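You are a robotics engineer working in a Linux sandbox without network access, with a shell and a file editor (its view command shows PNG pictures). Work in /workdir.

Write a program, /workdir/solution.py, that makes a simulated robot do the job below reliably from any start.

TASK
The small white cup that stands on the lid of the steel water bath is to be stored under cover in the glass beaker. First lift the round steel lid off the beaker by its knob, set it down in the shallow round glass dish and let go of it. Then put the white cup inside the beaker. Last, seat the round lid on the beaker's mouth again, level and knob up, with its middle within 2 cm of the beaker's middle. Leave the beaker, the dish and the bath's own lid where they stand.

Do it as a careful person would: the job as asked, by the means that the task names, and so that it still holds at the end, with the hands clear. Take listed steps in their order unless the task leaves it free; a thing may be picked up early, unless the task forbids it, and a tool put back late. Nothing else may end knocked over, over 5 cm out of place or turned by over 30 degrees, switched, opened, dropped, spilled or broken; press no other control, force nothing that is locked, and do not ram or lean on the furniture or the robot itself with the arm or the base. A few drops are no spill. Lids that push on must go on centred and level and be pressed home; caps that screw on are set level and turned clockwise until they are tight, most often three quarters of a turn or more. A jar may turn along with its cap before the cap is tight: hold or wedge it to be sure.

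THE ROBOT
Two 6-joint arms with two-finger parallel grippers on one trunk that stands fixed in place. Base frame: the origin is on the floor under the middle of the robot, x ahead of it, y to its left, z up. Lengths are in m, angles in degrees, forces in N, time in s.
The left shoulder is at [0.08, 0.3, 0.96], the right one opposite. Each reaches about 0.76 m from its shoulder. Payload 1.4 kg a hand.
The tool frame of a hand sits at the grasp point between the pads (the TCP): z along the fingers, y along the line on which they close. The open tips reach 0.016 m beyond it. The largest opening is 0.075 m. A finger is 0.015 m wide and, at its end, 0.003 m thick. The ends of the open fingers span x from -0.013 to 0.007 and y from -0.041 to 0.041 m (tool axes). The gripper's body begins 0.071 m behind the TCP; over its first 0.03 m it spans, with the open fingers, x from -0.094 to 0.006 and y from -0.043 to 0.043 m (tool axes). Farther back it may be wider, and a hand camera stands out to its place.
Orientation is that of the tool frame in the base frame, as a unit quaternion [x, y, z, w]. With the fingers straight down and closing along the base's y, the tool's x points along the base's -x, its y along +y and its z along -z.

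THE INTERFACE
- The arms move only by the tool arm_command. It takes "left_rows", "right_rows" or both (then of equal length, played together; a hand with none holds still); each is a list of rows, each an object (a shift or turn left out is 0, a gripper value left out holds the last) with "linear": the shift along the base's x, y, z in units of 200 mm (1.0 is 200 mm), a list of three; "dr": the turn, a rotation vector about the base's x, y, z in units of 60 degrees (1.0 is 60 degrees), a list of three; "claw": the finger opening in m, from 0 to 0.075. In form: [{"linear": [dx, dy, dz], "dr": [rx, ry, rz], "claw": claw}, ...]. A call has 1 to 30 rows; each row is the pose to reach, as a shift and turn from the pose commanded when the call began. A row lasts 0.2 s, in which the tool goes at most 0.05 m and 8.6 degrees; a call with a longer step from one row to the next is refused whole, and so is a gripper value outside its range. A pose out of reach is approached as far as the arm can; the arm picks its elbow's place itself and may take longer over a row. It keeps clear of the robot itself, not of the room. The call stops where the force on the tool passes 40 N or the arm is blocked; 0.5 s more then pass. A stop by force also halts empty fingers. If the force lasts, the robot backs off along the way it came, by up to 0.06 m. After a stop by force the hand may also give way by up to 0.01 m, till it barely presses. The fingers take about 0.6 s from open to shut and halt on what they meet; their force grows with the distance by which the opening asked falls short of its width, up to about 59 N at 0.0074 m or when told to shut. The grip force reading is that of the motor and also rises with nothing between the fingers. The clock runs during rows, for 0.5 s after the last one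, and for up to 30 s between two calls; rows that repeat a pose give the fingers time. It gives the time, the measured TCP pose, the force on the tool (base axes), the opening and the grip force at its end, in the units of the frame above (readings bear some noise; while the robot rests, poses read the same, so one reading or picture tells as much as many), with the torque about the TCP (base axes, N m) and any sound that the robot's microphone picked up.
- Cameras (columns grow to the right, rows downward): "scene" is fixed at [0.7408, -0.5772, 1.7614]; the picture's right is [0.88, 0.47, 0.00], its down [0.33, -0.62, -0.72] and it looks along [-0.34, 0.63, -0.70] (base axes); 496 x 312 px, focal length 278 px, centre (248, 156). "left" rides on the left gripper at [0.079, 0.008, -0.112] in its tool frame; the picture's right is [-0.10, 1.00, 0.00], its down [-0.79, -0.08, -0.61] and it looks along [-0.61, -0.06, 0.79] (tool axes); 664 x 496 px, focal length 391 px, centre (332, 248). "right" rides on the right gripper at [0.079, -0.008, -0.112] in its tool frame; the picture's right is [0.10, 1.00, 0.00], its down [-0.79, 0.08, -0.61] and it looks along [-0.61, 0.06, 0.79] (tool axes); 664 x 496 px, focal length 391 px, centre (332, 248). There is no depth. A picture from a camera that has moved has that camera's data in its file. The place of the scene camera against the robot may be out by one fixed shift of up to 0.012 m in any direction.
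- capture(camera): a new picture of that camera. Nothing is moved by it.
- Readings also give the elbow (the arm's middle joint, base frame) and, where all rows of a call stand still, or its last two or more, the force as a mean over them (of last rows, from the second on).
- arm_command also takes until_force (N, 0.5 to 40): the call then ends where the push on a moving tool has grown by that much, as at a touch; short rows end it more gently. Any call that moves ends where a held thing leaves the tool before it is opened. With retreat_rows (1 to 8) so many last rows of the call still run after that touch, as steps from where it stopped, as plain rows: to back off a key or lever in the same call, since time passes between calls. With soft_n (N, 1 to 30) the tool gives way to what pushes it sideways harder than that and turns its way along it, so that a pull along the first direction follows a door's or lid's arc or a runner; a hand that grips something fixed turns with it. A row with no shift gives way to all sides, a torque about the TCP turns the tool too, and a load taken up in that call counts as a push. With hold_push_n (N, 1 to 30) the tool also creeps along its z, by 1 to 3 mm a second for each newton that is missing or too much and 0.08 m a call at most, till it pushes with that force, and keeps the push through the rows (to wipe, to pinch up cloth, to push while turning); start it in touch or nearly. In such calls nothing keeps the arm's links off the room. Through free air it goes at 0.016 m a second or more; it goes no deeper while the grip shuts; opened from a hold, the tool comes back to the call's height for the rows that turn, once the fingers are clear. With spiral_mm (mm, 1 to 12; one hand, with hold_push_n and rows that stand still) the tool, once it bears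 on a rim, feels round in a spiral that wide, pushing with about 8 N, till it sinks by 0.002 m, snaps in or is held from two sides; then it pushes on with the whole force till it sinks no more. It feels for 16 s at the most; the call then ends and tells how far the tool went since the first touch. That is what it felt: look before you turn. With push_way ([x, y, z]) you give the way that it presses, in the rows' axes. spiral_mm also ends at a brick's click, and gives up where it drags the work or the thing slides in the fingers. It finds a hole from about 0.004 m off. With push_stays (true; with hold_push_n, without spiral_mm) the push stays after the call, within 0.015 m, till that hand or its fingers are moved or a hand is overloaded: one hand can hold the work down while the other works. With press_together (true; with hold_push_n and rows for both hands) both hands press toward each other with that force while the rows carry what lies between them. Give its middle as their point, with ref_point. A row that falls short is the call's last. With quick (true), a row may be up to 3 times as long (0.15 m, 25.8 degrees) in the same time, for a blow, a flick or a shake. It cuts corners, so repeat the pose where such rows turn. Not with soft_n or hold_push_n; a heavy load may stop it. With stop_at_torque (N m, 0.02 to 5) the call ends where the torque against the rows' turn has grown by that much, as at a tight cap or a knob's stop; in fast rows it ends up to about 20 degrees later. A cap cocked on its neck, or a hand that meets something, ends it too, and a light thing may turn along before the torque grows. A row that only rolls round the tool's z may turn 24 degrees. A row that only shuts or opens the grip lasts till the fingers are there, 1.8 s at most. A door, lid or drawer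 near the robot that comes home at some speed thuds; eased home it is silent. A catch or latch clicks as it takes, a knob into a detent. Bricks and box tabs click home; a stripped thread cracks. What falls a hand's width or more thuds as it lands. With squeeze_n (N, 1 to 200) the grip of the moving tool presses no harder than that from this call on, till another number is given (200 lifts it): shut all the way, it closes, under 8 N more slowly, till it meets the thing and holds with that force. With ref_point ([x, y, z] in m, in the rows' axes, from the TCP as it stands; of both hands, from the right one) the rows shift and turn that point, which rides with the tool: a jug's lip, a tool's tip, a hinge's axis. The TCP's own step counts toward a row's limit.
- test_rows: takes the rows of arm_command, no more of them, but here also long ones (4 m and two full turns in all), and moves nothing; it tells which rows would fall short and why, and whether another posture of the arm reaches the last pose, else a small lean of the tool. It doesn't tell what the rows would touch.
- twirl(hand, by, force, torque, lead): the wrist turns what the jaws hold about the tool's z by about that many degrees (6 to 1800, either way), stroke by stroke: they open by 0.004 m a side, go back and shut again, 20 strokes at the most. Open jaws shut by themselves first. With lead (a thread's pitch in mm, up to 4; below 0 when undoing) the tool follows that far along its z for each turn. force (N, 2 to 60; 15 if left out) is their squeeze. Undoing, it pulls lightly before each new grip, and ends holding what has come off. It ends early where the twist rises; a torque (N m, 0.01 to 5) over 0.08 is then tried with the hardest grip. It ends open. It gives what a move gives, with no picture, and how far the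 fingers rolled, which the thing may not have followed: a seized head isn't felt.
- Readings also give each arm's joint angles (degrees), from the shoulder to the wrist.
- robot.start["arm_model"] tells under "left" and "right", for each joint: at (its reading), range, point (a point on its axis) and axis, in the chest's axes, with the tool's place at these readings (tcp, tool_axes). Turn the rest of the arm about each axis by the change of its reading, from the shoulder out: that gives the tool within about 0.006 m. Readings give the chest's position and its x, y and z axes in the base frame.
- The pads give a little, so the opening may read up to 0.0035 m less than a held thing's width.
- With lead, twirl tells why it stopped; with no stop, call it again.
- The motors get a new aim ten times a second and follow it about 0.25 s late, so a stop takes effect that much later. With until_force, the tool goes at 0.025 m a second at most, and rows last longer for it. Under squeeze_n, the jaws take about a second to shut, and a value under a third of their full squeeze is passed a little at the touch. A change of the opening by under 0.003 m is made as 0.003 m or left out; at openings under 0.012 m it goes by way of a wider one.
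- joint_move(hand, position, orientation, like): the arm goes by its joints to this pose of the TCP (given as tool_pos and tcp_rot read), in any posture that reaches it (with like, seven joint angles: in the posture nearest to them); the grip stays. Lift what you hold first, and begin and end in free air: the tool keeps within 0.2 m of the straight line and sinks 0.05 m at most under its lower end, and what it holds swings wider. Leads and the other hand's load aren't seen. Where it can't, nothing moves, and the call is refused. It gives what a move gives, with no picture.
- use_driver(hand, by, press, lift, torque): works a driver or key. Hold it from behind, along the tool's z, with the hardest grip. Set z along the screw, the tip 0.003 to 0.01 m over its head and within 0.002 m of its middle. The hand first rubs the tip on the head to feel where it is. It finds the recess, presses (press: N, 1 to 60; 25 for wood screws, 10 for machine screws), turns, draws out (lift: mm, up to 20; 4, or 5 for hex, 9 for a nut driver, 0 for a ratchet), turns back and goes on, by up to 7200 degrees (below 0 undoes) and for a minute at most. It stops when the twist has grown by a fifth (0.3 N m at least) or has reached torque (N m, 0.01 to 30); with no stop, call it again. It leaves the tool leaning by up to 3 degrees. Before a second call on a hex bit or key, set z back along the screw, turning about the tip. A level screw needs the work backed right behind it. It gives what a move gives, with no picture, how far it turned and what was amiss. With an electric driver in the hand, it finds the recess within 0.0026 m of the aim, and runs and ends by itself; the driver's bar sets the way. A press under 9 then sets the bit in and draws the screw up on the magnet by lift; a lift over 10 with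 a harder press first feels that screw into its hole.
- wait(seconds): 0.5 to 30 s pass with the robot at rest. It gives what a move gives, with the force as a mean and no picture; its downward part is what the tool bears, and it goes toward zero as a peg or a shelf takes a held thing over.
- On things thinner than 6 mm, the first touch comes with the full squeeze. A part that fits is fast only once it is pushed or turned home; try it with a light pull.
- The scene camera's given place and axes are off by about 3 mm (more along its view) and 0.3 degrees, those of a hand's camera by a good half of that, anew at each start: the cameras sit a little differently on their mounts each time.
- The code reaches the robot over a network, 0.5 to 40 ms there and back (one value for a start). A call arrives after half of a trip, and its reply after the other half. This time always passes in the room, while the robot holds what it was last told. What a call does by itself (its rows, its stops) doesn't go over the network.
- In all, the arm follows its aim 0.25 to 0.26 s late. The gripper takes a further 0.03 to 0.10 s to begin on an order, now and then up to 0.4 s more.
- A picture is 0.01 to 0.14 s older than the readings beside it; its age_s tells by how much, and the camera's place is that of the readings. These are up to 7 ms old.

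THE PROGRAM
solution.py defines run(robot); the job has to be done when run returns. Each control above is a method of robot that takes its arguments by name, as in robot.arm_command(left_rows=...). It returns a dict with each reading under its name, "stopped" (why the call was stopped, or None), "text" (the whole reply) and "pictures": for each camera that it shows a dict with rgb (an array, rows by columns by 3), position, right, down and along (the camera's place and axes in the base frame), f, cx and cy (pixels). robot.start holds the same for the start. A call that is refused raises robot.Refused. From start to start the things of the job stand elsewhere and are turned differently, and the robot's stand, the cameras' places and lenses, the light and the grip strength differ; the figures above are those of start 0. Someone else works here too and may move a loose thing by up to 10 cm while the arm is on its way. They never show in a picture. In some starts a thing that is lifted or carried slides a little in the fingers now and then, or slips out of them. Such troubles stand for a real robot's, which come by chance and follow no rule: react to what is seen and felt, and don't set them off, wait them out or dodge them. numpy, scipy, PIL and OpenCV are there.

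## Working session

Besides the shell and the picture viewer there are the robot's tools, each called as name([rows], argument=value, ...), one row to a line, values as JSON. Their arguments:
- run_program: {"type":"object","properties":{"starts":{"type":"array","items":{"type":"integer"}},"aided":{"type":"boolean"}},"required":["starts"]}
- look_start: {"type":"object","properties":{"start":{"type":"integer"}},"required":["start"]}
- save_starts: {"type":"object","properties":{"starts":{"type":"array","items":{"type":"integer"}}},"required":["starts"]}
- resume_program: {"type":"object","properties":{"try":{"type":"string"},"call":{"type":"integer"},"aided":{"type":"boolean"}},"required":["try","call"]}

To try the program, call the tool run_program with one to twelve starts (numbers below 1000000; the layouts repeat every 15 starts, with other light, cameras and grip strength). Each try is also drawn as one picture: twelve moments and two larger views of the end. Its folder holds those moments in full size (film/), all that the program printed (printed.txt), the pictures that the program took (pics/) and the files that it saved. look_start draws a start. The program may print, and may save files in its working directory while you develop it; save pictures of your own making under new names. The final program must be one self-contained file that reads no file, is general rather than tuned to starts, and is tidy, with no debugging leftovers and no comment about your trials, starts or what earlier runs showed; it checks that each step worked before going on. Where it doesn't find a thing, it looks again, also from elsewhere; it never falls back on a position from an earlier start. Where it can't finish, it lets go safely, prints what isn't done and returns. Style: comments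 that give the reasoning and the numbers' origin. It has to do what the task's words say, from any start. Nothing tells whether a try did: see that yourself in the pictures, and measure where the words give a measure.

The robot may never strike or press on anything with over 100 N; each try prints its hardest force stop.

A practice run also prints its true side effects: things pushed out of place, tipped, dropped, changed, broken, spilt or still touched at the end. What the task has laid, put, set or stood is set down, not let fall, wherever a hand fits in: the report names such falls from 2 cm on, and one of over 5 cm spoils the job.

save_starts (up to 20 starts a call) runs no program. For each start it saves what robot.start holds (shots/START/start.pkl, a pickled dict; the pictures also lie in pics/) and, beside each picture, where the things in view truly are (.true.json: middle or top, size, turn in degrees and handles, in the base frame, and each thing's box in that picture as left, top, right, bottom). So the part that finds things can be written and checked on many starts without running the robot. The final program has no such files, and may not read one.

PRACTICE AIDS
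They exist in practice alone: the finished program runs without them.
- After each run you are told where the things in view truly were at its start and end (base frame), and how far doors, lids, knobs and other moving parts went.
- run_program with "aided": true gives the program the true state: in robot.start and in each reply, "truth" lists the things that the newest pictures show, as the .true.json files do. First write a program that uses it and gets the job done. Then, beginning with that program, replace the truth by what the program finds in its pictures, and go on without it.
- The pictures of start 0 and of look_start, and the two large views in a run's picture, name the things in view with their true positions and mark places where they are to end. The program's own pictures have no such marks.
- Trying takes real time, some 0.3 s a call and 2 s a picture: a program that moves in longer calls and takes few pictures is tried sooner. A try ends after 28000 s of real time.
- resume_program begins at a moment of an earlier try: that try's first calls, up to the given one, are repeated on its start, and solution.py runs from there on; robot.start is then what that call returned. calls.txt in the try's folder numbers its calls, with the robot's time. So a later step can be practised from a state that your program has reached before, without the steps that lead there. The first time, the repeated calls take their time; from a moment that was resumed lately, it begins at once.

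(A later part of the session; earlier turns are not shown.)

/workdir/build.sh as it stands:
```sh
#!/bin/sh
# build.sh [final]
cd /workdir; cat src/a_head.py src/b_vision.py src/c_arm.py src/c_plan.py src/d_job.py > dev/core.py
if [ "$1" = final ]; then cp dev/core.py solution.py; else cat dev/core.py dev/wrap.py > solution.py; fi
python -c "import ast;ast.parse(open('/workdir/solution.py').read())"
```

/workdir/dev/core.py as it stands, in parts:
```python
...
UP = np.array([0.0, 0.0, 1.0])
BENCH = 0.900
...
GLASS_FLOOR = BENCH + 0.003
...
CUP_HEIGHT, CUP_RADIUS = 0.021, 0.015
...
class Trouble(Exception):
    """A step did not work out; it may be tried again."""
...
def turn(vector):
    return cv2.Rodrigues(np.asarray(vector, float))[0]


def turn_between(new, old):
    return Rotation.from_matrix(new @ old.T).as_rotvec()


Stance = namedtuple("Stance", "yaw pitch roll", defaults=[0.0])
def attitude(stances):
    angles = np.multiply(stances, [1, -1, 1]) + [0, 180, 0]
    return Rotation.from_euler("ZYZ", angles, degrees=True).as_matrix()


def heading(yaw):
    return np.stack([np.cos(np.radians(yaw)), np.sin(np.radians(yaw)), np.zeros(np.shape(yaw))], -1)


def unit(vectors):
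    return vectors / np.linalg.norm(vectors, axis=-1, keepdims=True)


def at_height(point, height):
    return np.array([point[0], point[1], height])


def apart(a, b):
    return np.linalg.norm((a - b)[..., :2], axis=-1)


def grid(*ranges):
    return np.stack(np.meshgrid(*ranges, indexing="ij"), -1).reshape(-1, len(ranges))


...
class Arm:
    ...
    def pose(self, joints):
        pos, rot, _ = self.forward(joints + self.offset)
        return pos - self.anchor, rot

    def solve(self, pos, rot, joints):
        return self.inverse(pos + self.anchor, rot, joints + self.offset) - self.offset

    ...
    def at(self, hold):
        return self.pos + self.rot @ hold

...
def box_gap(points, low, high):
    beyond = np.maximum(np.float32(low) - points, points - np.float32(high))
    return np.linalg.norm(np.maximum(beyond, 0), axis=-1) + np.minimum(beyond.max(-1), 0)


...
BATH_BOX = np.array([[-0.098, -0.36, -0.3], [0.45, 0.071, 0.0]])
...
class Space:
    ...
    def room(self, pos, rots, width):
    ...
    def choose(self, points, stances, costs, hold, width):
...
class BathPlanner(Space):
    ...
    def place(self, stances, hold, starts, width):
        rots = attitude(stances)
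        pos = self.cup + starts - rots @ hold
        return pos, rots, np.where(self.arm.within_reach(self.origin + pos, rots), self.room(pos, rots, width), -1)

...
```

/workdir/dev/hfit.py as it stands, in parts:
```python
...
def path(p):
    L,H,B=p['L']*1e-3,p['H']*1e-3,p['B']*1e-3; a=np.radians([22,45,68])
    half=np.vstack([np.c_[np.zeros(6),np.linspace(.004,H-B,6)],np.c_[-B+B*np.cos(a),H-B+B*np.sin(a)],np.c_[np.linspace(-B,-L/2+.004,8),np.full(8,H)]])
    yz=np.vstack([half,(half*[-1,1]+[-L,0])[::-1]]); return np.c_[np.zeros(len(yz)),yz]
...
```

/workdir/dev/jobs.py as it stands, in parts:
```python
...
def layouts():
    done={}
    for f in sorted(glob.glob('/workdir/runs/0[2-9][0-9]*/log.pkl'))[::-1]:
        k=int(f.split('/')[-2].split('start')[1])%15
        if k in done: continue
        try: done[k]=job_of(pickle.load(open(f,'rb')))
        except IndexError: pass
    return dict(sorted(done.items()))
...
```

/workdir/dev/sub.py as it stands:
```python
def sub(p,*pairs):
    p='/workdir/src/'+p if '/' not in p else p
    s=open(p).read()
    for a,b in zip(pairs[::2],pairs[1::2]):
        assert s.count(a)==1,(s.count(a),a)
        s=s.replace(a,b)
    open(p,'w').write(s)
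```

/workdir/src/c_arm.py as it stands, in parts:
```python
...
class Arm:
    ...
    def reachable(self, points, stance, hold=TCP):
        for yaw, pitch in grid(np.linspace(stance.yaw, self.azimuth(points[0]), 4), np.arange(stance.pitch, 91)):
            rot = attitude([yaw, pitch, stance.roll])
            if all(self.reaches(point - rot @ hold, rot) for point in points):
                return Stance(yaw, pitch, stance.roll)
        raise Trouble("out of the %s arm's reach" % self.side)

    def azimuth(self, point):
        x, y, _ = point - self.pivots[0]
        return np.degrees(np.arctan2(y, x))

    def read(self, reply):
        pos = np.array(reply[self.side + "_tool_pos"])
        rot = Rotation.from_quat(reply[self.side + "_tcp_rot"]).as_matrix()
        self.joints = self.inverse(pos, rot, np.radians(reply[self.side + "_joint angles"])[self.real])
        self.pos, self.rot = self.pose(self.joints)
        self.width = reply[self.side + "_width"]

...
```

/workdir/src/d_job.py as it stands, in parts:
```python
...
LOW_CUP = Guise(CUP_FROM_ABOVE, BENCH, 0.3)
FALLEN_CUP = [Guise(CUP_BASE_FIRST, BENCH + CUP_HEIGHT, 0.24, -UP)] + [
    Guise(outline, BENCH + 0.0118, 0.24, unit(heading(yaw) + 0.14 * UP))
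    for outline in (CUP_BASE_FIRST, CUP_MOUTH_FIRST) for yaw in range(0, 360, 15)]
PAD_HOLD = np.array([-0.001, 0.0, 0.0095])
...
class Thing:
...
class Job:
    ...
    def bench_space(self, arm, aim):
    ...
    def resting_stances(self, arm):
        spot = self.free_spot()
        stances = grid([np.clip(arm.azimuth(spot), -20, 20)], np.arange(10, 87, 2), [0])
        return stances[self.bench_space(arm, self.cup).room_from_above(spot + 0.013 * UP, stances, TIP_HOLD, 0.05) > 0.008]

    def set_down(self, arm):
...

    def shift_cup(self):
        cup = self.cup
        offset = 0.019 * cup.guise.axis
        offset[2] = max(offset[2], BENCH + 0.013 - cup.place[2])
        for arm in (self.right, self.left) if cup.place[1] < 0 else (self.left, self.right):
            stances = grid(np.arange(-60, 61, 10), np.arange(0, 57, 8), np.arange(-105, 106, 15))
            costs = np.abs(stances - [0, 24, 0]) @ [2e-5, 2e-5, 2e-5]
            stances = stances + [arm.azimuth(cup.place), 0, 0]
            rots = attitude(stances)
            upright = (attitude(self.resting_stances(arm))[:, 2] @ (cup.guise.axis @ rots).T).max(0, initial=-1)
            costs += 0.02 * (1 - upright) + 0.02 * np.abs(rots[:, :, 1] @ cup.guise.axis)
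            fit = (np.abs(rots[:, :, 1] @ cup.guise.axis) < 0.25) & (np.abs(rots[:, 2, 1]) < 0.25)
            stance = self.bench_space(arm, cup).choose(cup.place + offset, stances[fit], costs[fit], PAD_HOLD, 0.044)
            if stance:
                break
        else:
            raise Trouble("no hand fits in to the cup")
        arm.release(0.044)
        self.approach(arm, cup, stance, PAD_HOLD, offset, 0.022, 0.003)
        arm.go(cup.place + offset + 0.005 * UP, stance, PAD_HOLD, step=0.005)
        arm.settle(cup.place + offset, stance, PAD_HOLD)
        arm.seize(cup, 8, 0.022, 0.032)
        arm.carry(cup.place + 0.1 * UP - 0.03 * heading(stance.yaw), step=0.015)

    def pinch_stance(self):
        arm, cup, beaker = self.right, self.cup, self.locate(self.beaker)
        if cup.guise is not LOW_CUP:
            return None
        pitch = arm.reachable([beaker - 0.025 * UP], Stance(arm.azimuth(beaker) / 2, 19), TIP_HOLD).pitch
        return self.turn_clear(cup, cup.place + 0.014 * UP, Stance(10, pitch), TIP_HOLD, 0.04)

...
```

View /workdir/runs/036_start74/film.png

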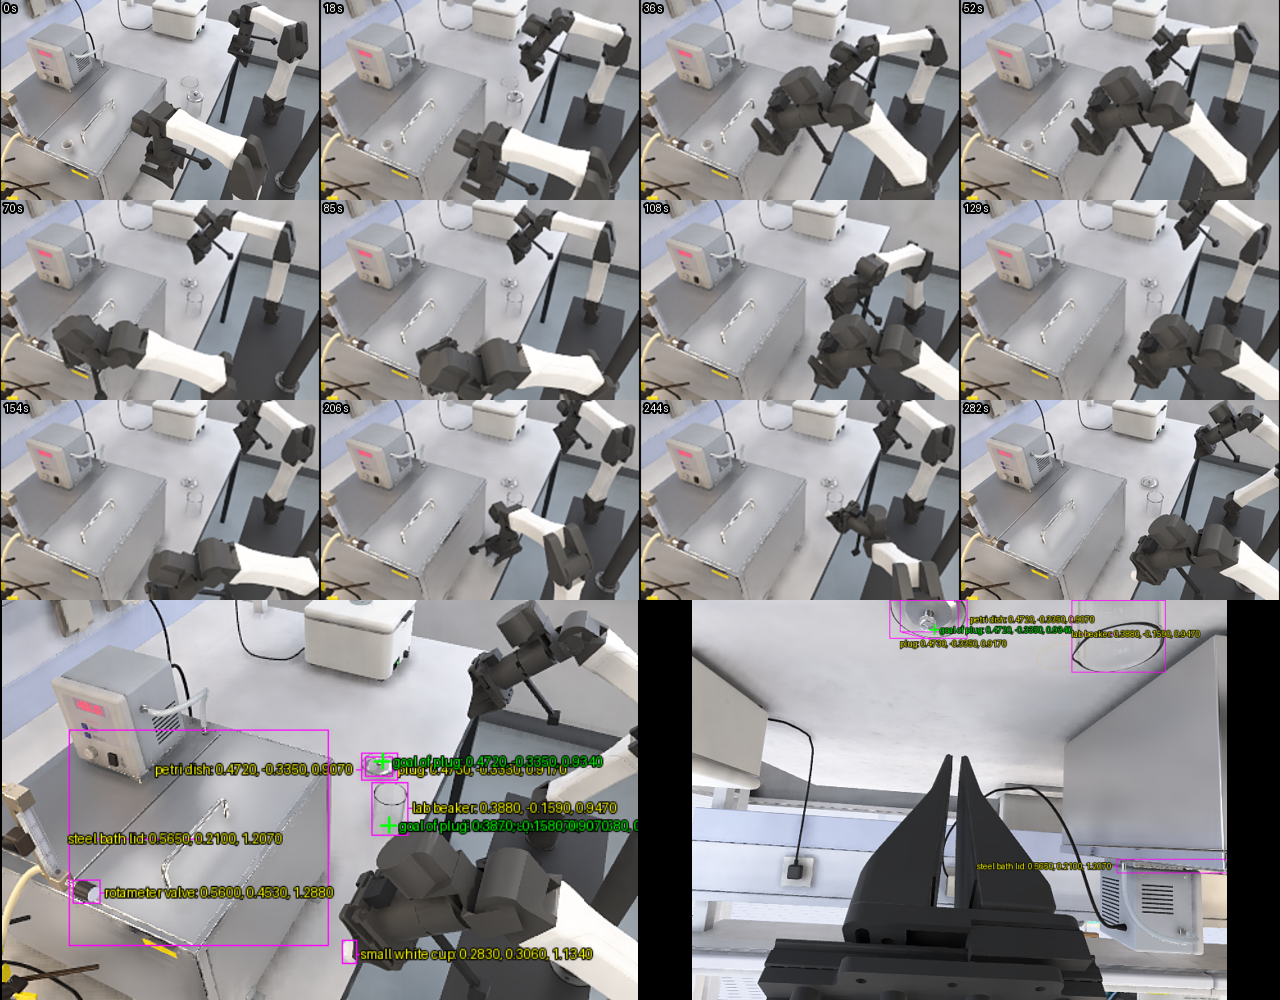

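```bash
cd /workdir; ./build.sh; cat > dev/recov.py <<'E'
import sys,time; sys.path.insert(0,'/workdir/dev')
from jobs import *
import lv
def mv(s,pos,rot,step=0):
    J=s.job; n=8; shift,swing=pos-s.pos,turn_between(rot,s.rot); P=[];R=[]
    for k in np.arange(1,n+1)/n: P.append(s.pos+shift*k); R.append(turn(swing*k)@s.rot); s.joints=s.solve(P[-1],R[-1],s.joints)
    b,J.berth=J.berth,0; sp=J.bench_space(s,J.cup); J.berth=b
    r=sp.room(np.array(P),np.array(R),s.width).min()
    if r<J.least[0]: J.least=(r,sys._getframe(2).f_code.co_name+'<'+sys._getframe(3).f_code.co_name)
    s.pos,s.rot=pos,rot
Arm.move=mv
def gr(s,w,**k): s.width=w if w>.003 else .027
Arm.grip=gr
Arm.look=lambda s:None
Thing.spot=lambda s,v:0.
def sim(J,place,axis):
    J.least=(1,''); J.berth=.002; J.lid.place=at_height(J.dish.place,GLASS_FLOOR); o=''
    for a in (J.left,J.right): a.job=J; a.load=None; a.width=.04; a.joints=a.solve(np.array([.27,a.pivots[0,1],1.15]),attitude(Stance(0,45)),np.radians([0,-30,90,70,90,0.])); a.pos,a.rot=a.pose(a.joints); a.stance=Stance(0,45)
    for k in range(5):
        c=J.cup
        if axis[2]>.7: c.guise=LOW_CUP; c.place=at_height(place,BENCH)
        elif axis[2]<-.75: c.guise=FALLEN_CUP[0]; c.place=at_height(place,BENCH+CUP_HEIGHT)
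        else: ax=unit(unit(axis*[1,1,0])+.14*UP); c.guise=FALLEN_CUP[1]._replace(axis=ax); c.place=at_height(place-.01*ax,BENCH+.0118)
        try:
            if J.pinch_stance(): return True,o
            J.shift_cup(); a=J.left if J.left.load else J.right; ld=a.load; o+=' %s(%d,%d,%d)'%(a.side[0],*ld.stance)
            rel=[]; r0=a.release
            def release(w): rel.append((a.at(ld.foot),a.rot@ld.axis,a.stance)); r0(w)
            a.release=release
            try: J.set_down(a)
            finally: del a.release
            f,axis,st=rel[0]; place=f+.01*axis; o+='>(%d,%d,%d) up%.2f'%(*st,axis[2])
        except Trouble as t: return False,o+' '+str(t)
    return False,o+' loop'
if __name__=='__main__':
    Js=layouts(); rng=np.random.default_rng(int(sys.argv[2])); ok=0; N=int(sys.argv[3]); ks=eval(sys.argv[1])
    for i in range(N):
        k=ks[i%len(ks)]; J=Js[k]
        while True:
            p=np.array([J.edge+rng.uniform(.01,.2),rng.uniform(-.25,.25),BENCH+.01])
            if box_gap(p,*(BATH_BOX+J.handle))>.016 and apart(p,J.beaker.place)>.055 and apart(p,J.dish.place)>.06: break
        u=rng.random(); yaw=rng.uniform(0,360); axis=-UP if u<.3 else UP if u<.45 else heading(yaw); t=time.time()
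        r,o=sim(J,p,axis); ok+=r
        if not r or J.least[0]<0 or '-v' in sys.argv: print(k,'OK ' if r else 'BAD','edge+%.0f y%.0f bath%.0f bk%.0f'%((p[0]-J.edge)*1e3,p[1]*1e3,1e3*box_gap(p,*(BATH_BOX+J.handle)),1e3*apart(p,J.beaker.place)),'down' if u<.3 else 'up' if u<.45 else 'lie%d'%yaw,o,'room %.0f %s'%(J.least[0]*1e3,J.least[1]),'%.0fs'%(time.time()-t),flush=True)
    print(ok,'of',N)
E
export OMP_NUM_THREADS=1; (timeout 500 python dev/recov.py "[0,3,7,10]" 0 16 -v > /tmp/r0.txt 2>&1 & timeout 500 python dev/recov.py "[4,5,11,14]" 1 16 -v > /tmp/r1.txt 2>&1; wait); cat /tmp/r0.txt /tmp/r1.txt
```

```text
Traceback (most recent call last):
  File "/workdir/dev/recov.py", line 36, in <module>
    Js=layouts(); rng=np.random.default_rng(int(sys.argv[2])); ok=0; N=int(sys.argv[3]); ks=eval(sys.argv[1])
  File "/workdir/dev/jobs.py", line 19, in layouts
    try: done[k]=job_of(pickle.load(open(f,'rb')))
                 ~~~~~~^^^^^^^^^^^^^^^^^^^^^^^^^^^
  File "/workdir/dev/jobs.py", line 5, in job_of
    J=Job(R0)
  File "<string>", line 813, in __init__
  File "<string>", line 360, in __init__
KeyError: 'left'
Traceback (most recent call last):
  File "/workdir/dev/recov.py", line 36, in <module>
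    Js=layouts(); rng=np.random.default_rng(int(sys.argv[2])); ok=0; N=int(sys.argv[3]); ks=eval(sys.argv[1])
  File "/workdir/dev/jobs.py", line 19, in layouts
    try: done[k]=job_of(pickle.load(open(f,'rb')))
                 ~~~~~~^^^^^^^^^^^^^^^^^^^^^^^^^^^
  File "/workdir/dev/jobs.py", line 5, in job_of
    J=Job(R0)
  File "<string>", line 813, in __init__
  File "<string>", line 360, in __init__
KeyError: 'left'
```

```bash
cd /workdir; sed -i 's/except IndexError: pass/except (IndexError,KeyError): pass/' dev/jobs.py; export OMP_NUM_THREADS=1; (timeout 500 python dev/recov.py "[0,3,7,10]" 0 16 -v > /tmp/r0.txt 2>&1 & timeout 500 python dev/recov.py "[4,5,11,14]" 1 16 -v > /tmp/r1.txt 2>&1; wait); cat /tmp/r0.txt /tmp/r1.txt
```

```text
0 OK  edge+131 y-115 bath55 bk114 down  r(22,8,105)>(20,86,0) up-0.03 r(8,32,0)>(20,86,0) up0.88 room 8 settle<shift_cup 2s
3 OK  edge+113 y218 bath20 bk457 lie0  l(8,56,15)>(-20,86,0) up0.62 r(-11,32,0)>(20,86,0) up0.88 room 4 settle<shift_cup 2s
7 OK  edge+173 y-233 bath77 bk157 lie63  r(57,32,0)>(20,86,0) up0.88 room 8 carry<shift_cup 1s
10 OK  edge+67 y-39 bath66 bk111 down  r(75,0,-60)>(20,86,0) up-0.07 l(19,32,0)>(-20,86,0) up0.88 room 10 settle<shift_cup 4s
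0 OK  edge+36 y111 bath98 bk344 lie111  l(-69,48,0)>(-20,22,0) up0.56 r(48,8,-105)>(20,78,0) up0.99 room 9 settle<shift_cup 2s
3 OK  edge+102 y195 bath31 bk437 lie128  l(-45,56,15)>(-20,22,0) up0.66 r(48,8,-105)>(20,78,0) up0.99 room 4 settle<shift_cup 2s
7 BAD edge+119 y-89 bath17 bk302 lie121  no hand fits in to the cup room 1000  0s
10 OK  edge+84 y195 bath49 bk339 down  l(-15,40,0)>(-20,86,0) up-0.69 l(-20,32,0)>(-20,86,0) up0.88 room 8 settle<shift_cup 1s
0 OK  edge+26 y166 bath107 bk396 lie86  l(26,8,-60)>(-20,86,0) up1.00 room 9 settle<shift_cup 2s
3 OK  edge+74 y-175 bath129 bk132 lie286  r(0,0,75)>(20,82,0) up1.00 room 13 settle<shift_cup 1s
7 OK  edge+54 y-224 bath106 bk192 up  room 1000  0s
10 OK  edge+27 y40 bath106 bk199 down  l(-58,0,45)>(-20,86,0) up-0.07 r(-19,32,0)>(20,86,0) up0.88 room 10 settle<shift_cup 3s
0 OK  edge+48 y221 bath85 bk435 up  l(-12,24,0)>(-20,24,0) up1.00 room 13 carry<set_down 1s
3 OK  edge+94 y227 bath40 bk470 lie153  l(-30,56,0)>(-20,22,0) up0.67 r(48,8,-105)>(20,78,0) up0.98 room 9 settle<shift_cup 1s
7 OK  edge+111 y143 bath25 bk533 up  l(-10,56,0)>(-20,56,0) up1.00 room 12 carry<set_down 1s
10 OK  edge+32 y115 bath101 bk268 lie348  l(-9,24,0)>(-20,86,0) up0.94 room 10 settle<shift_cup 1s
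15 of 16
4 OK  edge+107 y225 bath26 bk331 down  l(-1,48,0)>(-20,86,0) up-0.79 r(51,0,-60)>(20,86,0) up-0.07 r(22,32,0)>(20,86,0) up0.88 room 8 settle<shift_cup 4s
5 OK  edge+69 y-38 bath97 bk162 lie147  r(57,0,-90)>(20,82,0) up1.00 room 13 settle<shift_cup 1s
11 BAD edge+114 y-236 bath129 bk63 lie193  r(19,56,15)>(20,26,0) up0.61 r(22,56,0)>(20,26,0) up0.61 r(22,56,0)>(20,26,0) up0.61 r(12,56,0)>(20,26,0) up0.62 r(22,56,0)>(20,26,0) up0.62 loop room 2 shift_cup<sim 3s
14 OK  edge+73 y144 bath59 bk301 up  l(-25,40,0)>(-20,40,0) up1.00 room 12 carry<set_down 1s
4 OK  edge+35 y-48 bath105 bk173 down  r(70,0,-15)>(20,86,0) up-0.07 r(22,32,0)>(20,86,0) up0.88 room 10 settle<shift_cup 3s
5 OK  edge+153 y-110 bath148 bk64 lie353  r(-4,40,0)>(20,86,0) up0.81 room 5 settle<approach 1s
11 OK  edge+41 y235 bath88 bk414 lie41  l(36,24,0)>(-20,86,0) up0.94 room 10 settle<shift_cup 2s
14 BAD edge+18 y14 bath114 bk179 lie22  l(-7,16,-30) out of the left arm's reach room 8 settle<shift_cup 1s
4 OK  edge+123 y-120 bath110 bk85 lie183  r(5,56,0)>(20,18,0) up0.72 room 9 settle<shift_cup 1s
5 OK  edge+107 y127 bath22 bk257 down  l(-15,56,0)>(-20,10,0) up-0.69 r(102,0,-60)>(20,82,0) up1.00 room -6 travel<set_down 5s
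11 OK  edge+46 y151 bath82 bk330 down  l(-26,0,90)>(-20,86,0) up-0.07 r(-17,32,0)>(20,86,0) up0.88 room 10 settle<shift_cup 3s
14 OK  edge+62 y-246 bath243 bk91 lie259  r(-38,0,60)>(20,82,0) up1.00 room 13 settle<shift_cup 1s
4 OK  edge+51 y70 bath82 bk222 lie346  l(-7,24,0)>(-20,86,0) up0.94 room 10 settle<shift_cup 1s
5 OK  edge+39 y-9 bath102 bk203 lie152  r(93,0,-60)>(20,82,0) up1.00 room 13 settle<shift_cup 1s
11 OK  edge+122 y-238 bath130 bk66 lie330  r(60,0,90)>(20,82,0) up1.00 room 11 settle<approach 1s
14 BAD edge+135 y-127 bath113 bk70 lie76  no hand fits in to the cup room 1000  0s
13 of 16
```

```bash
cd /workdir; cat > /tmp/e.py <<'E'
exec(open('dev/sub.py').read())
sub('c_arm.py','''        for yaw, pitch in grid(np.linspace(stance.yaw, self.azimuth(points[0]), 4), np.arange(stance.pitch, 91)):
''','''        pitches = np.r_[np.arange(stance.pitch, 91), stance.pitch - np.arange(1, 11)]
        for yaw, pitch in grid(np.linspace(stance.yaw, self.azimuth(points[0]), 4), pitches):
''')
s=open('src/d_job.py').read()
a=s.index('    def shift_cup(self):'); b=s.index('        arm.release(0.044)')
s=s[:a]+'''    def righting_stance(self, arm, point):
        axis = self.cup.guise.axis
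        changes = grid(np.arange(-60, 61, 10), np.arange(0, 57, 8), np.arange(-105, 106, 15))
        stances = changes + [arm.azimuth(point), 0, 0]
        rots = attitude(stances)
        upright = (attitude(self.resting_stances(arm))[:, 2] @ (axis @ rots).T).max(0, initial=-1)
        askew = np.abs(rots[:, :, 1] @ axis)
        costs = np.abs(changes - [0, 24, 0]) @ [3e-5, 2e-5, 2e-5] + 0.02 * (1 - upright + askew)
        fit = (askew < 0.25) & (np.abs(rots[:, 2, 1]) < 0.25)
        stance = self.bench_space(arm, self.cup).choose(point, stances[fit], costs[fit], PAD_HOLD, 0.044)
        return (costs[(stances == stance).all(1)][0] if stance else np.inf), stance, arm

    def shift_cup(self):
        cup = self.cup
        offset = 0.019 * cup.guise.axis
        offset[2] = max(offset[2], BENCH + 0.013 - cup.place[2])
        options = [self.righting_stance(arm, cup.place + offset) for arm in (self.right, self.left)]
        _, stance, arm = min(options, key=lambda option: option[0])
        if not stance:
            raise Trouble("no hand fits in to the cup")
'''+s[b:]
open('src/d_job.py','w').write(s)
E
python /tmp/e.py; ./build.sh; export OMP_NUM_THREADS=1; (timeout 550 python dev/recov.py "[0,3,7,10,1,8]" 2 70 > /tmp/r0.txt 2>&1 & timeout 550 python dev/recov.py "[4,5,11,14,12,13]" 1 70 > /tmp/r1.txt 2>&1; wait); cat /tmp/r0.txt /tmp/r1.txt
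```

```text
1 BAD edge+43 y-159 bath134 bk65 lie40  no hand fits in to the cup room 1000  0s
1 BAD edge+161 y-224 bath163 bk69 lie221  no hand fits in to the cup room 1000  0s
10 OK  edge+49 y-121 bath104 bk61 lie294  l(-40,56,15)>(-20,86,0) up0.66 l(-40,32,0)>(-20,86,0) up0.88 room -0 shift_cup<sim 1s
0 BAD edge+183 y-115 bath54 bk75 lie85  no hand fits in to the cup room 1000  0s
8 BAD edge+195 y-77 bath18 bk68 lie263  no hand fits in to the cup room 1000  0s
1 BAD edge+150 y-160 bath100 bk58 up  no hand fits in to the cup room 1000  1s
1 BAD edge+165 y-78 bath18 bk129 up  no hand fits in to the cup room 1000  1s
64 of 70
14 OK  edge+81 y-92 bath93 bk65 lie64  r(92,16,30)>(20,86,0) up0.98 room -2 travel<approach 1s
5 BAD edge+164 y-79 bath118 bk59 lie70  no hand fits in to the cup room 1000  0s
11 BAD edge+199 y-128 bath21 bk104 down  no hand fits in to the cup room 1000  1s
11 BAD edge+50 y-184 bath109 bk56 lie282  no hand fits in to the cup room 1000  0s
13 BAD edge+152 y-29 bath70 bk59 down  no hand fits in to the cup room 1000  1s
12 BAD edge+159 y-124 bath18 bk184 down  no hand fits in to the cup room 1000  1s
4 BAD edge+16 y-157 bath187 bk197 lie205  no hand fits in to the cup room 1000  0s
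64 of 70
```

```bash
cd /workdir; python dev/resume.py 035_start74 94 "J.cup.guise=LOW_CUP; J.cup.place=None"
```

```text
(no output)
```

resume_program(try="035_start74", call=94, aided=true)

```text
start 74: the program ran to its end; ended at 395 s after 163 calls; force stops 0; side effects: none; picture: runs/037_start74/film.png
truly, at the start (base frame, m): plug middle [0.387, -0.158, 1.008], turned 116.0 degrees; petri dish middle [0.472, -0.335, 0.907], turned 102.0 degrees; small white cup middle [0.569, 0.385, 1.198], turned -90.0 degrees; lab beaker middle [0.388, -0.16, 0.947], turned 116.0 degrees; steel bath lid middle [0.565, 0.21, 1.207], turned -90.0 degrees; air pump middle [0.433, 0.554, 0.949], turned -15.0 degrees; rotameter valve middle [0.56, 0.453, 1.288], turned to 0.0 degrees (shut 0.0, open 270.0)
truly, at the end (base frame, m): plug middle [0.387, -0.158, 1.008], turned 116.0 degrees; petri dish middle [0.472, -0.336, 0.907], turned 102.0 degrees; small white cup middle [0.396, -0.156, 0.915], turned -23.0 degrees; lab beaker middle [0.389, -0.159, 0.947], turned 116.0 degrees; steel bath lid middle [0.565, 0.21, 1.207], turned -90.0 degrees; rotameter valve middle [0.56, 0.453, 1.288], turned to 0.0 degrees (shut 0.0, open 270.0); lower boss thumb screw middle [0.652, 0.538, 1.114], turned to -0.0 degrees (shut 0.0, open 180.0)
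truly, parts that move: rotameter valve turns from 0 (shut) to 270 (open) degrees: 0 at the start, 0 to 0 on the way, 0 at the end; air pump knob turns from 0 (shut) to 270 (open) degrees: 0 at the start, 0 to 0 on the way, 0 at the end; lower boss thumb screw turns from 0 (shut) to 180 (open) degrees: -0 at the start, -0 to -0 on the way, -0 at the end; centre boss thumb screw turns from 0 (shut) to 180 (open) degrees: -0 at the start, -0 to -0 on the way, -0 at the end; lower boss wing screw turns from 0 (shut) to 180 (open) degrees: 0 at the start, 0 to 0 on the way, 0 at the end; centre boss wing screw turns from 0 (shut) to 180 (open) degrees: 0 at the start, 0 to 0 on the way, 0 at the end; warming bath switch turns from -10 (shut) to 10 (open) degrees: 10 at the start, 10 to 10 on the way, 10 at the end
done
```

```bash
cd /workdir; python dev/lv.py 037_start74 160 400 -p | cut -c1-150 | grep -v "search CUP_FRO" | head -60; ./build.sh
```

```text
   axis [-0.26, -0.96, 0.14] tilt 180 162s #34 search CUP_MOU 0.14 err [107.4,-250.8,1.9]
   axis [-0.26, 0.96, 0.14] tilt 180 162s #34 search CUP_MOU 0.04 err [101.3,-661.3,2.6]
   axis [0.26, 0.96, 0.14] tilt 180 162s #34 search CUP_BAS 0.09 err [85.2,-456.0,1.4]
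   axis [-0.0, -0.0, -1.0] tilt 180 162s #34 search CUP_BAS 0.38 err [2.4,11.2,-2.4]
162s #34 choose right [75, 24, 0] shift_cup
162s #34 choose left [-16, 8, 105] shift_cup
192s #35 left claw 0.044 -> 0.0435 0.1
   axis [-0.0, -0.0, -1.0] tilt 180 199s #39 track CUP_BAS 0.36 err [0.1,-5.9,-4.1] chg [-2.3,-17.1,-1.7]
   axis [-0.0, -0.0, -1.0] tilt 180 202s #42 track CUP_BAS 0.35 err [-0.6,-6.6,-1.1] chg [-0.7,-0.7,3.0]
   axis [-0.0, -0.0, -1.0] tilt 180 203s #44 track CUP_BAS 0.32 err [-0.0,-6.0,-0.9] chg [0.6,0.6,0.2]
211s #50 left claw 0.0 -> 0.027 5.9
223s #56 left claw 0.05 -> 0.05 0.2
   axis [-0.86, 0.5, 0.14] tilt 82 272s #95 search CUP_MOU 0.15 err [101.3,-112.0,0.5]
   axis [-0.26, 0.96, 0.14] tilt 82 272s #95 search CUP_BAS 0.05 err [298.0,-131.9,0.5]
   axis [0.99, 0.0, 0.14] tilt 82 272s #95 search CUP_BAS 0.10 err [375.5,-637.0,0.1]
   axis [0.96, -0.26, 0.14] tilt 82 272s #95 search CUP_BAS 0.25 err [-0.7,3.5,-1.0]
   axis [0.86, -0.5, 0.14] tilt 82 272s #95 search CUP_BAS 0.20 err [-0.9,2.4,-1.1]
   axis [-0.0, -0.0, -1.0] tilt 82 272s #95 search CUP_BAS 0.15 err [118.0,-115.6,-2.3]
   axis [-0.26, 0.96, 0.14] tilt 82 272s #95 search CUP_MOU 0.11 err [160.7,-321.0,0.7]
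   axis [0.96, 0.26, 0.14] tilt 82 272s #95 search CUP_BAS 0.17 err [150.7,416.5,0.4]
   axis [-0.86, -0.5, 0.14] tilt 82 272s #95 search CUP_BAS 0.17 err [101.4,-328.3,-2.1]
   axis [-0.7, -0.7, 0.14] tilt 82 272s #95 search CUP_BAS 0.15 err [346.0,-310.9,0.6]
   axis [0.86, 0.5, 0.14] tilt 82 272s #95 search CUP_BAS 0.21 err [392.1,634.5,0.1]
   axis [0.5, 0.86, 0.14] tilt 82 272s #95 search CUP_BAS 0.17 err [-46.8,638.8,0.2]
   axis [0.7, 0.7, 0.14] tilt 82 272s #95 search CUP_BAS 0.25 err [389.3,643.7,0.1]
   axis [0.86, -0.5, 0.14] tilt 82 272s #95 search CUP_BAS 0.23 err [151.3,-18.1,-0.3]
272s #95 choose right [-16, 32, 0] shift_cup
272s #95 choose left [-12, 32, 0] shift_cup
303s #96 left claw 0.044 -> 0.043 0.0
   axis [0.96, -0.26, 0.14] tilt 82 307s #100 track CUP_BAS 0.27 err [-2.4,-4.0,-0.5] chg [-1.7,-7.5,0.4]
   axis [0.96, -0.26, 0.14] tilt 82 307s #100 search CUP_BAS 0.12 err [-2.6,-4.2,3.1]
   axis [0.86, -0.5, 0.14] tilt 82 311s #103 track CUP_BAS 0.26 err [0.7,-5.6,-0.2] chg [4.1,0.9,0.3]
   axis [0.96, -0.26, 0.14] tilt 82 311s #103 search CUP_BAS 0.11 err [0.2,-5.5,2.6]
   axis [0.86, -0.5, 0.14] tilt 82 314s #105 track CUP_BAS 0.29 err [-1.1,-5.1,0.7] chg [-1.7,0.6,1.0]
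   axis [0.86, -0.5, 0.14] tilt 82 314s #105 search CUP_BAS 0.14 err [3.4,-6.1,-3.5]
320s #109 left claw 0.0 -> 0.0288 10.8
327s #113 left claw 0.05 -> 0.0498 0.0
329s #114 choose right [-5, 19, 0] pinch_stance
330s #115 right claw 0.019 -> 0.019 0.0
343s #122 track CUP_FRO -0.02 err [9.1,-26.6,0.2] chg [6.1,-11.6,0.2]
343s #122 track CUP_FRO -0.02 err [9.1,-26.6,0.2] chg [6.1,-11.6,0.2]
345s #124 track CUP_FRO 0.56 err [0.4,0.8,-0.3] chg [-0.2,-0.4,0.2]
350s #127 right claw 0.003 -> 0.006 8.5
356s #132 fit_held CUP_FRO 0.60 err [-2.6,0.7,2.9] tilt [-0.3 -6.7] slid [-0.9,2.1,3.7]
356s #132 track BEAKER 0.68 err [-2.0,1.4,0.7] chg [-0.3,-1.1,0.2]
364s #137 right claw 0.012 -> 0.0118 0.1
367s #140 track BEAKER 0.66 err [-2.8,2.3,1.7] chg [0.2,0.8,1.0]
367s #140 fit_held CUP_FRO -0.08 err [-15.3,-14.6,90.9] tilt [12.0 -4.1] slid [-10.5,-4.3,-6.4]
368s #141 choose right [-2, 32, 0] take_lid
370s #142 right claw 0.05 -> 0.0498 0.1
375s #147 track LID 0.41 err [0.8,0.6,-0.2] chg [1.4,-0.3,0.8]
378s #150 track LID 0.32 err [0.7,2.4,-1.0] chg [-0.1,1.8,-0.8]
381s #151 right claw 0.0 -> 0.0195 21.7
387s #156 fit_held LID 0.44 err [0.2,2.6,0.3] tilt [-0.6 -0.0] slid [1.2,-1.2,2.6]
387s #156 track BEAKER 0.74 err [-1.8,2.9,1.4] chg [1.0,0.6,-0.2]
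390s #159 right claw 0.04 -> 0.0405 0.0
392s #161 track COVERED 0.45 err [0.3,1.8,0.3] chg [0.1,-0.1,-1.1]
392s #161 fit_held LID 0.46 err [-2.5,1.2,1.1] tilt [-2.5 -0.6] slid [-2.7,-0.6,0.8]
```

run_program(starts=[79,81,82,83,84,85,86,87], aided=true)

```text
start 79: the program ran to its end; ended at 176 s after 134 calls; force stops 0; side effects: none; picture: runs/038_start79/film.png
truly, at the start (base frame, m): plug middle [0.516, -0.089, 1.008], turned 9.0 degrees; petri dish middle [0.373, -0.208, 0.907], turned -36.0 degrees; small white cup middle [0.569, 0.385, 1.198], turned -90.0 degrees; lab beaker middle [0.514, -0.089, 0.947], turned 9.0 degrees; steel bath lid middle [0.565, 0.21, 1.207], turned -90.0 degrees; air pump middle [0.433, 0.554, 0.949], turned -15.0 degrees; rotameter valve middle [0.56, 0.453, 1.288], turned to 0.0 degrees (shut 0.0, open 270.0)
truly, at the end (base frame, m): plug middle [0.515, -0.09, 1.008], turned 9.0 degrees; petri dish middle [0.373, -0.208, 0.907], turned -36.0 degrees; small white cup middle [0.526, -0.096, 0.915], turned -82.0 degrees; lab beaker middle [0.514, -0.089, 0.947], turned 9.0 degrees; steel bath lid middle [0.565, 0.21, 1.207], turned -90.0 degrees; rotameter valve middle [0.56, 0.453, 1.288], turned to 0.0 degrees (shut 0.0, open 270.0); air pump middle [0.433, 0.554, 0.949], turned -15.0 degrees
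truly, parts that move: rotameter valve turns from 0 (shut) to 270 (open) degrees: 0 at the start, 0 to 0 on the way, 0 at the end; lower boss thumb screw turns from 0 (shut) to 180 (open) degrees: -0 at the start, -0 to -0 on the way, -0 at the end; air pump knob turns from 0 (shut) to 270 (open) degrees: 0 at the start, 0 to 0 on the way, 0 at the end; warming bath switch turns from -10 (shut) to 10 (open) degrees: 10 at the start, 10 to 10 on the way, 10 at the end; lower boss wing screw turns from 0 (shut) to 180 (open) degrees: 0 at the start, 0 to 0 on the way, 0 at the end; warming bath temperature knob turns from 0 (shut) to 270 (open) degrees: 98 at the start, 98 to 98 on the way, 98 at the end; centre boss thumb screw turns from 0 (shut) to 180 (open) degrees: -0 at the start, -0 to -0 on the way, -0 at the end; centre boss wing screw turns from 0 (shut) to 180 (open) degrees: 0 at the start, 0 to 0 on the way, 0 at the end
Trouble: the cup has been moved.
Done: the cup is under cover.

start 81: the program ran to its end; ended at 165 s after 123 calls; force stops 0; side effects: none; picture: runs/038_start81/film.png
truly, at the start (base frame, m): plug middle [0.454, -0.244, 1.008], turned 62.0 degrees; petri dish middle [0.596, -0.353, 0.907], turned -56.0 degrees; small white cup middle [0.619, 0.335, 1.198], turned -90.0 degrees; lab beaker middle [0.453, -0.246, 0.947], turned 63.0 degrees; air pump middle [0.483, 0.504, 0.949], turned -15.0 degrees; air pump knob middle [0.468, 0.503, 1.004], turned to 0.0 degrees (shut 0.0, open 270.0); outer rig lead middle [0.384, 0.697, 0.781]
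truly, at the end (base frame, m): plug middle [0.453, -0.245, 1.008], turned 63.0 degrees; petri dish middle [0.592, -0.352, 0.907], turned -57.0 degrees; small white cup middle [0.461, -0.259, 0.915], turned -88.0 degrees; lab beaker middle [0.456, -0.246, 0.947], turned 62.0 degrees; air pump knob middle [0.468, 0.503, 1.004], turned to 0.0 degrees (shut 0.0, open 270.0); air pump middle [0.483, 0.504, 0.949], turned -15.0 degrees; steel bath lid middle [0.615, 0.16, 1.207], turned -90.0 degrees; rotameter valve middle [0.61, 0.403, 1.288], turned to 0.0 degrees (shut 0.0, open 270.0)
truly, parts that move: air pump knob turns from 0 (shut) to 270 (open) degrees: 0 at the start, 0 to 0 on the way, 0 at the end; rotameter valve turns from 0 (shut) to 270 (open) degrees: 0 at the start, 0 to 0 on the way, 0 at the end; centre boss thumb screw turns from 0 (shut) to 180 (open) degrees: -0 at the start, -0 to -0 on the way, -0 at the end; upper boss thumb screw turns from 0 (shut) to 180 (open) degrees: -0 at the start, -0 to -0 on the way, -0 at the end; upper boss wing screw turns from 0 (shut) to 180 (open) degrees: 0 at the start, 0 to 0 on the way, 0 at the end; lower boss wing screw turns from 0 (shut) to 180 (open) degrees: 0 at the start, 0 to 0 on the way, 0 at the end; centre boss wing screw turns from 0 (shut) to 180 (open) degrees: 0 at the start, 0 to 0 on the way, 0 at the end; warming bath switch turns from -10 (shut) to 10 (open) degrees: 10 at the start, 10 to 10 on the way, 10 at the end
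Done: the cup is under cover.

start 82: the program ran to its end; ended at 167 s after 125 calls; force stops 0; side effects: none; picture: runs/038_start82/film.png
truly, at the start (base frame, m): plug middle [0.513, -0.386, 1.008], turned 111.0 degrees; petri dish middle [0.467, -0.498, 0.907], turned -93.0 degrees; small white cup middle [0.619, 0.235, 1.198], turned -90.0 degrees; lab beaker middle [0.514, -0.388, 0.947], turned 111.0 degrees; air pump middle [0.483, 0.404, 0.949], turned -15.0 degrees; air pump knob middle [0.468, 0.403, 1.004], turned to 0.0 degrees (shut 0.0, open 270.0); outer rig lead middle [0.384, 0.597, 0.781]; inner rig lead middle [0.387, 0.622, 0.779]; beige pump hose middle [0.661, 0.537, 0.913]
truly, at the end (base frame, m): plug middle [0.513, -0.386, 1.008], turned 111.0 degrees; petri dish middle [0.464, -0.497, 0.907], turned -94.0 degrees; small white cup middle [0.522, -0.384, 0.915], turned -93.0 degrees; lab beaker middle [0.516, -0.386, 0.947], turned 113.0 degrees; air pump knob middle [0.468, 0.403, 1.004], turned to 0.0 degrees (shut 0.0, open 270.0); air pump middle [0.483, 0.404, 0.949], turned -15.0 degrees; rotameter valve middle [0.61, 0.303, 1.288], turned to 0.0 degrees (shut 0.0, open 270.0); steel bath lid middle [0.615, 0.06, 1.207], turned -90.0 degrees; lower boss thumb screw middle [0.702, 0.388, 1.114], turned to -0.0 degrees (shut 0.0, open 180.0); centre boss thumb screw middle [0.702, 0.388, 1.226], turned to -0.0 degrees (shut 0.0, open 180.0)
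truly, parts that move: air pump knob turns from 0 (shut) to 270 (open) degrees: 0 at the start, 0 to 0 on the way, 0 at the end; rotameter valve turns from 0 (shut) to 270 (open) degrees: 0 at the start, 0 to 0 on the way, 0 at the end; lower boss thumb screw turns from 0 (shut) to 180 (open) degrees: -0 at the start, -0 to -0 on the way, -0 at the end; centre boss thumb screw turns from 0 (shut) to 180 (open) degrees: -0 at the start, -0 to -0 on the way, -0 at the end; upper boss thumb screw turns from 0 (shut) to 180 (open) degrees: -0 at the start, -0 to -0 on the way, -0 at the end; upper boss wing screw turns from 0 (shut) to 180 (open) degrees: 0 at the start, 0 to 0 on the way, 0 at the end; lower boss wing screw turns from 0 (shut) to 180 (open) degrees: 0 at the start, 0 to 0 on the way, 0 at the end; centre boss wing screw turns from 0 (shut) to 180 (open) degrees: 0 at the start, 0 to 0 on the way, 0 at the end
Done: the cup is under cover.

start 83: the program ran to its end; ended at 175 s after 130 calls; force stops 0; side effects: none; picture: runs/038_start83/film.png
truly, at the start (base frame, m): plug middle [0.519, -0.132, 1.008], turned -120.0 degrees; petri dish middle [0.579, -0.313, 0.907], turned -53.0 degrees; small white cup middle [0.619, 0.335, 1.198], turned -90.0 degrees; lab beaker middle [0.52, -0.13, 0.947], turned -120.0 degrees; air pump middle [0.483, 0.504, 0.949], turned -15.0 degrees; air pump knob middle [0.468, 0.503, 1.004], turned to 0.0 degrees (shut 0.0, open 270.0); outer rig lead middle [0.384, 0.697, 0.781]
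truly, at the end (base frame, m): plug middle [0.52, -0.131, 1.008], turned -122.0 degrees; petri dish middle [0.579, -0.313, 0.907], turned -53.0 degrees; small white cup middle [0.532, -0.132, 0.915], turned -84.0 degrees; lab beaker middle [0.52, -0.131, 0.947], turned -120.0 degrees; air pump knob middle [0.468, 0.503, 1.004], turned to 0.0 degrees (shut 0.0, open 270.0); air pump middle [0.483, 0.504, 0.949], turned -15.0 degrees; steel bath lid middle [0.615, 0.16, 1.207], turned -90.0 degrees; rotameter valve middle [0.61, 0.403, 1.288], turned to 0.0 degrees (shut 0.0, open 270.0)
truly, parts that move: air pump knob turns from 0 (shut) to 270 (open) degrees: 0 at the start, 0 to 0 on the way, 0 at the end; rotameter valve turns from 0 (shut) to 270 (open) degrees: 0 at the start, 0 to 0 on the way, 0 at the end; upper boss thumb screw turns from 0 (shut) to 180 (open) degrees: -0 at the start, -0 to -0 on the way, -0 at the end; centre boss thumb screw turns from 0 (shut) to 180 (open) degrees: -0 at the start, -0 to -0 on the way, -0 at the end; upper boss wing screw turns from 0 (shut) to 180 (open) degrees: 0 at the start, 0 to 0 on the way, 0 at the end; lower boss thumb screw turns from 0 (shut) to 180 (open) degrees: -0 at the start, -0 to -0 on the way, -0 at the end; lower boss wing screw turns from 0 (shut) to 180 (open) degrees: 0 at the start, 0 to 0 on the way, 0 at the end; centre boss wing screw turns from 0 (shut) to 180 (open) degrees: 0 at the start, 0 to 0 on the way, 0 at the end
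Done: the cup is under cover.

start 84: the program ran to its end; ended at 166 s after 129 calls; force stops 0; side effects: none; picture: runs/038_start84/film.png
truly, at the start (base frame, m): plug middle [0.504, -0.114, 1.008], turned 4.0 degrees; petri dish middle [0.384, -0.216, 0.907], turned -41.0 degrees; small white cup middle [0.569, 0.385, 1.198], turned -90.0 degrees; lab beaker middle [0.502, -0.114, 0.947], turned 4.0 degrees; steel bath lid middle [0.565, 0.21, 1.207], turned -90.0 degrees; air pump middle [0.433, 0.554, 0.949], turned -15.0 degrees; rotameter valve middle [0.56, 0.453, 1.288], turned to 0.0 degrees (shut 0.0, open 270.0)
truly, at the end (base frame, m): plug middle [0.503, -0.115, 1.008], turned 9.0 degrees; petri dish middle [0.384, -0.215, 0.907], turned -41.0 degrees; small white cup middle [0.516, -0.12, 0.915], turned -71.0 degrees; lab beaker middle [0.503, -0.114, 0.947], turned 4.0 degrees; steel bath lid middle [0.565, 0.21, 1.207], turned -90.0 degrees; air pump knob middle [0.418, 0.553, 1.004], turned to 0.0 degrees (shut 0.0, open 270.0); rotameter valve middle [0.56, 0.453, 1.288], turned to 0.0 degrees (shut 0.0, open 270.0); air pump middle [0.433, 0.554, 0.949], turned -15.0 degrees
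truly, parts that move: rotameter valve turns from 0 (shut) to 270 (open) degrees: 0 at the start, 0 to 0 on the way, 0 at the end; air pump knob turns from 0 (shut) to 270 (open) degrees: 0 at the start, 0 to 0 on the way, 0 at the end; warming bath switch turns from -10 (shut) to 10 (open) degrees: 10 at the start, 10 to 10 on the way, 10 at the end; warming bath temperature knob turns from 0 (shut) to 270 (open) degrees: 98 at the start, 98 to 98 on the way, 98 at the end; centre boss thumb screw turns from 0 (shut) to 180 (open) degrees: -0 at the start, -0 to -0 on the way, -0 at the end; upper boss thumb screw turns from 0 (shut) to 180 (open) degrees: -0 at the start, -0 to -0 on the way, -0 at the end; lower boss wing screw turns from 0 (shut) to 180 (open) degrees: 0 at the start, 0 to 0 on the way, 0 at the end; lower boss thumb screw turns from 0 (shut) to 180 (open) degrees: -0 at the start, -0 to -0 on the way, -0 at the end
Done: the cup is under cover.

start 85: the program ran to its end; ended at 164 s after 125 calls; force stops 0; side effects: none; picture: runs/038_start85/film.png
truly, at the start (base frame, m): plug middle [0.466, -0.143, 1.008], turned -177.0 degrees; petri dish middle [0.511, -0.297, 0.907], turned -151.0 degrees; small white cup middle [0.619, 0.335, 1.198], turned -90.0 degrees; lab beaker middle [0.468, -0.143, 0.947], turned -177.0 degrees; air pump middle [0.483, 0.504, 0.949], turned -15.0 degrees
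truly, at the end (base frame, m): plug middle [0.469, -0.141, 1.008], turned -177.0 degrees; petri dish middle [0.511, -0.296, 0.907], turned -151.0 degrees; small white cup middle [0.474, -0.146, 0.915], turned -80.0 degrees; lab beaker middle [0.47, -0.142, 0.947], turned -176.0 degrees; steel bath lid middle [0.615, 0.16, 1.207], turned -90.0 degrees; rotameter valve middle [0.61, 0.403, 1.288], turned to 0.0 degrees (shut 0.0, open 270.0)
truly, parts that move: rotameter valve turns from 0 (shut) to 270 (open) degrees: 0 at the start, 0 to 0 on the way, 0 at the end; air pump knob turns from 0 (shut) to 270 (open) degrees: 0 at the start, 0 to 0 on the way, 0 at the end; centre boss thumb screw turns from 0 (shut) to 180 (open) degrees: -0 at the start, -0 to -0 on the way, -0 at the end; upper boss thumb screw turns from 0 (shut) to 180 (open) degrees: -0 at the start, -0 to -0 on the way, -0 at the end; upper boss wing screw turns from 0 (shut) to 180 (open) degrees: 0 at the start, 0 to 0 on the way, 0 at the end; centre boss wing screw turns from 0 (shut) to 180 (open) degrees: 0 at the start, 0 to 0 on the way, 0 at the end; warming bath switch turns from -10 (shut) to 10 (open) degrees: 10 at the start, 10 to 10 on the way, 10 at the end; lower boss thumb screw turns from 0 (shut) to 180 (open) degrees: -0 at the start, -0 to -0 on the way, -0 at the end
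Done: the cup is under cover.

start 86: the program ran to its end; ended at 395 s after 253 calls; force stops 0; side effects: none; picture: runs/038_start86/film.png
truly, at the start (base frame, m): plug middle [0.419, -0.167, 1.008], turned 99.0 degrees; petri dish middle [0.433, -0.401, 0.907], turned 38.0 degrees; small white cup middle [0.569, 0.285, 1.198], turned -90.0 degrees; lab beaker middle [0.419, -0.169, 0.947], turned 99.0 degrees; air pump knob middle [0.418, 0.453, 1.004], turned to 0.0 degrees (shut 0.0, open 270.0); air pump middle [0.433, 0.454, 0.949], turned -15.0 degrees; steel bath lid middle [0.565, 0.11, 1.207], turned -90.0 degrees; rotameter valve middle [0.56, 0.353, 1.288], turned to 0.0 degrees (shut 0.0, open 270.0); beige supply hose middle [0.7, 0.437, 1.125]; outer rig lead middle [0.334, 0.647, 0.781]; beige pump hose middle [0.611, 0.587, 0.913]
truly, at the end (base frame, m): plug middle [0.414, -0.169, 1.008], turned 108.0 degrees; petri dish middle [0.433, -0.401, 0.907], turned 38.0 degrees; small white cup middle [0.43, -0.162, 0.915], turned -18.0 degrees; lab beaker middle [0.419, -0.169, 0.947], turned 99.0 degrees; rotameter valve middle [0.56, 0.353, 1.288], turned to 0.0 degrees (shut 0.0, open 270.0); steel bath lid middle [0.565, 0.11, 1.207], turned -90.0 degrees
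truly, parts that move: air pump knob turns from 0 (shut) to 270 (open) degrees: 0 at the start, 0 to 0 on the way, 0 at the end; rotameter valve turns from 0 (shut) to 270 (open) degrees: 0 at the start, 0 to 0 on the way, 0 at the end; centre boss thumb screw turns from 0 (shut) to 180 (open) degrees: -0 at the start, -0 to -0 on the way, -0 at the end; upper boss wing screw turns from 0 (shut) to 180 (open) degrees: 0 at the start, 0 to 0 on the way, 0 at the end; upper boss thumb screw turns from 0 (shut) to 180 (open) degrees: -0 at the start, -0 to -0 on the way, -0 at the end; lower boss wing screw turns from 0 (shut) to 180 (open) degrees: 0 at the start, 0 to 0 on the way, 0 at the end; centre boss wing screw turns from 0 (shut) to 180 (open) degrees: 0 at the start, 0 to 0 on the way, 0 at the end; warming bath switch turns from -10 (shut) to 10 (open) degrees: 10 at the start, 10 to 10 on the way, 10 at the end
Trouble: the cup has slipped out of the fingers.
Done: the cup is under cover.

start 87: the program ran to its end; ended at 193 s after 152 calls; force stops 0; side effects: none; picture: runs/038_start87/film.png
truly, at the start (base frame, m): plug middle [0.525, -0.3, 1.008], turned 124.0 degrees; petri dish middle [0.429, -0.439, 0.907], turned 119.0 degrees; small white cup middle [0.569, 0.285, 1.198], turned -90.0 degrees; lab beaker middle [0.526, -0.301, 0.947], turned 124.0 degrees; air pump middle [0.433, 0.454, 0.949], turned -15.0 degrees; steel bath lid middle [0.565, 0.11, 1.207], turned -90.0 degrees; rotameter valve middle [0.56, 0.353, 1.288], turned to 0.0 degrees (shut 0.0, open 270.0); lower boss thumb screw middle [0.652, 0.438, 1.114], turned to -0.0 degrees (shut 0.0, open 180.0); centre boss thumb screw middle [0.652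, 0.438, 1.226], turned to -0.0 degrees (shut 0.0, open 180.0)
truly, at the end (base frame, m): plug middle [0.527, -0.301, 1.008], turned 123.0 degrees; petri dish middle [0.43, -0.438, 0.907], turned 119.0 degrees; small white cup middle [0.534, -0.306, 0.915], turned -107.0 degrees; lab beaker middle [0.528, -0.303, 0.947], turned 122.0 degrees; air pump middle [0.433, 0.454, 0.949], turned -15.0 degrees; rotameter valve middle [0.56, 0.353, 1.288], turned to 0.0 degrees (shut 0.0, open 270.0); steel bath lid middle [0.565, 0.11, 1.207], turned -90.0 degrees; lower boss thumb screw middle [0.652, 0.438, 1.114], turned to -0.0 degrees (shut 0.0, open 180.0); centre boss thumb screw middle [0.652, 0.438, 1.226], turned to -0.0 degrees (shut 0.0, open 180.0)
truly, parts that move: rotameter valve turns from 0 (shut) to 270 (open) degrees: 0 at the start, 0 to 0 on the way, 0 at the end; lower boss thumb screw turns from 0 (shut) to 180 (open) degrees: -0 at the start, -0 to -0 on the way, -0 at the end; centre boss thumb screw turns from 0 (shut) to 180 (open) degrees: -0 at the start, -0 to -0 on the way, -0 at the end; air pump knob turns from 0 (shut) to 270 (open) degrees: 0 at the start, 0 to 0 on the way, 0 at the end; upper boss thumb screw turns from 0 (shut) to 180 (open) degrees: -0 at the start, -0 to -0 on the way, -0 at the end; upper boss wing screw turns from 0 (shut) to 180 (open) degrees: 0 at the start, 0 to 0 on the way, 0 at the end; centre boss wing screw turns from 0 (shut) to 180 (open) degrees: 0 at the start, 0 to 0 on the way, 0 at the end; lower boss wing screw turns from 0 (shut) to 180 (open) degrees: 0 at the start, 0 to 0 on the way, 0 at the end
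Trouble: the cup has slipped out of the fingers.
Trouble: the right arm stopped in row 1 (right hand): the held thing left the tool; the commanded pose is now the measured one.
Done: the cup is under cover.
```

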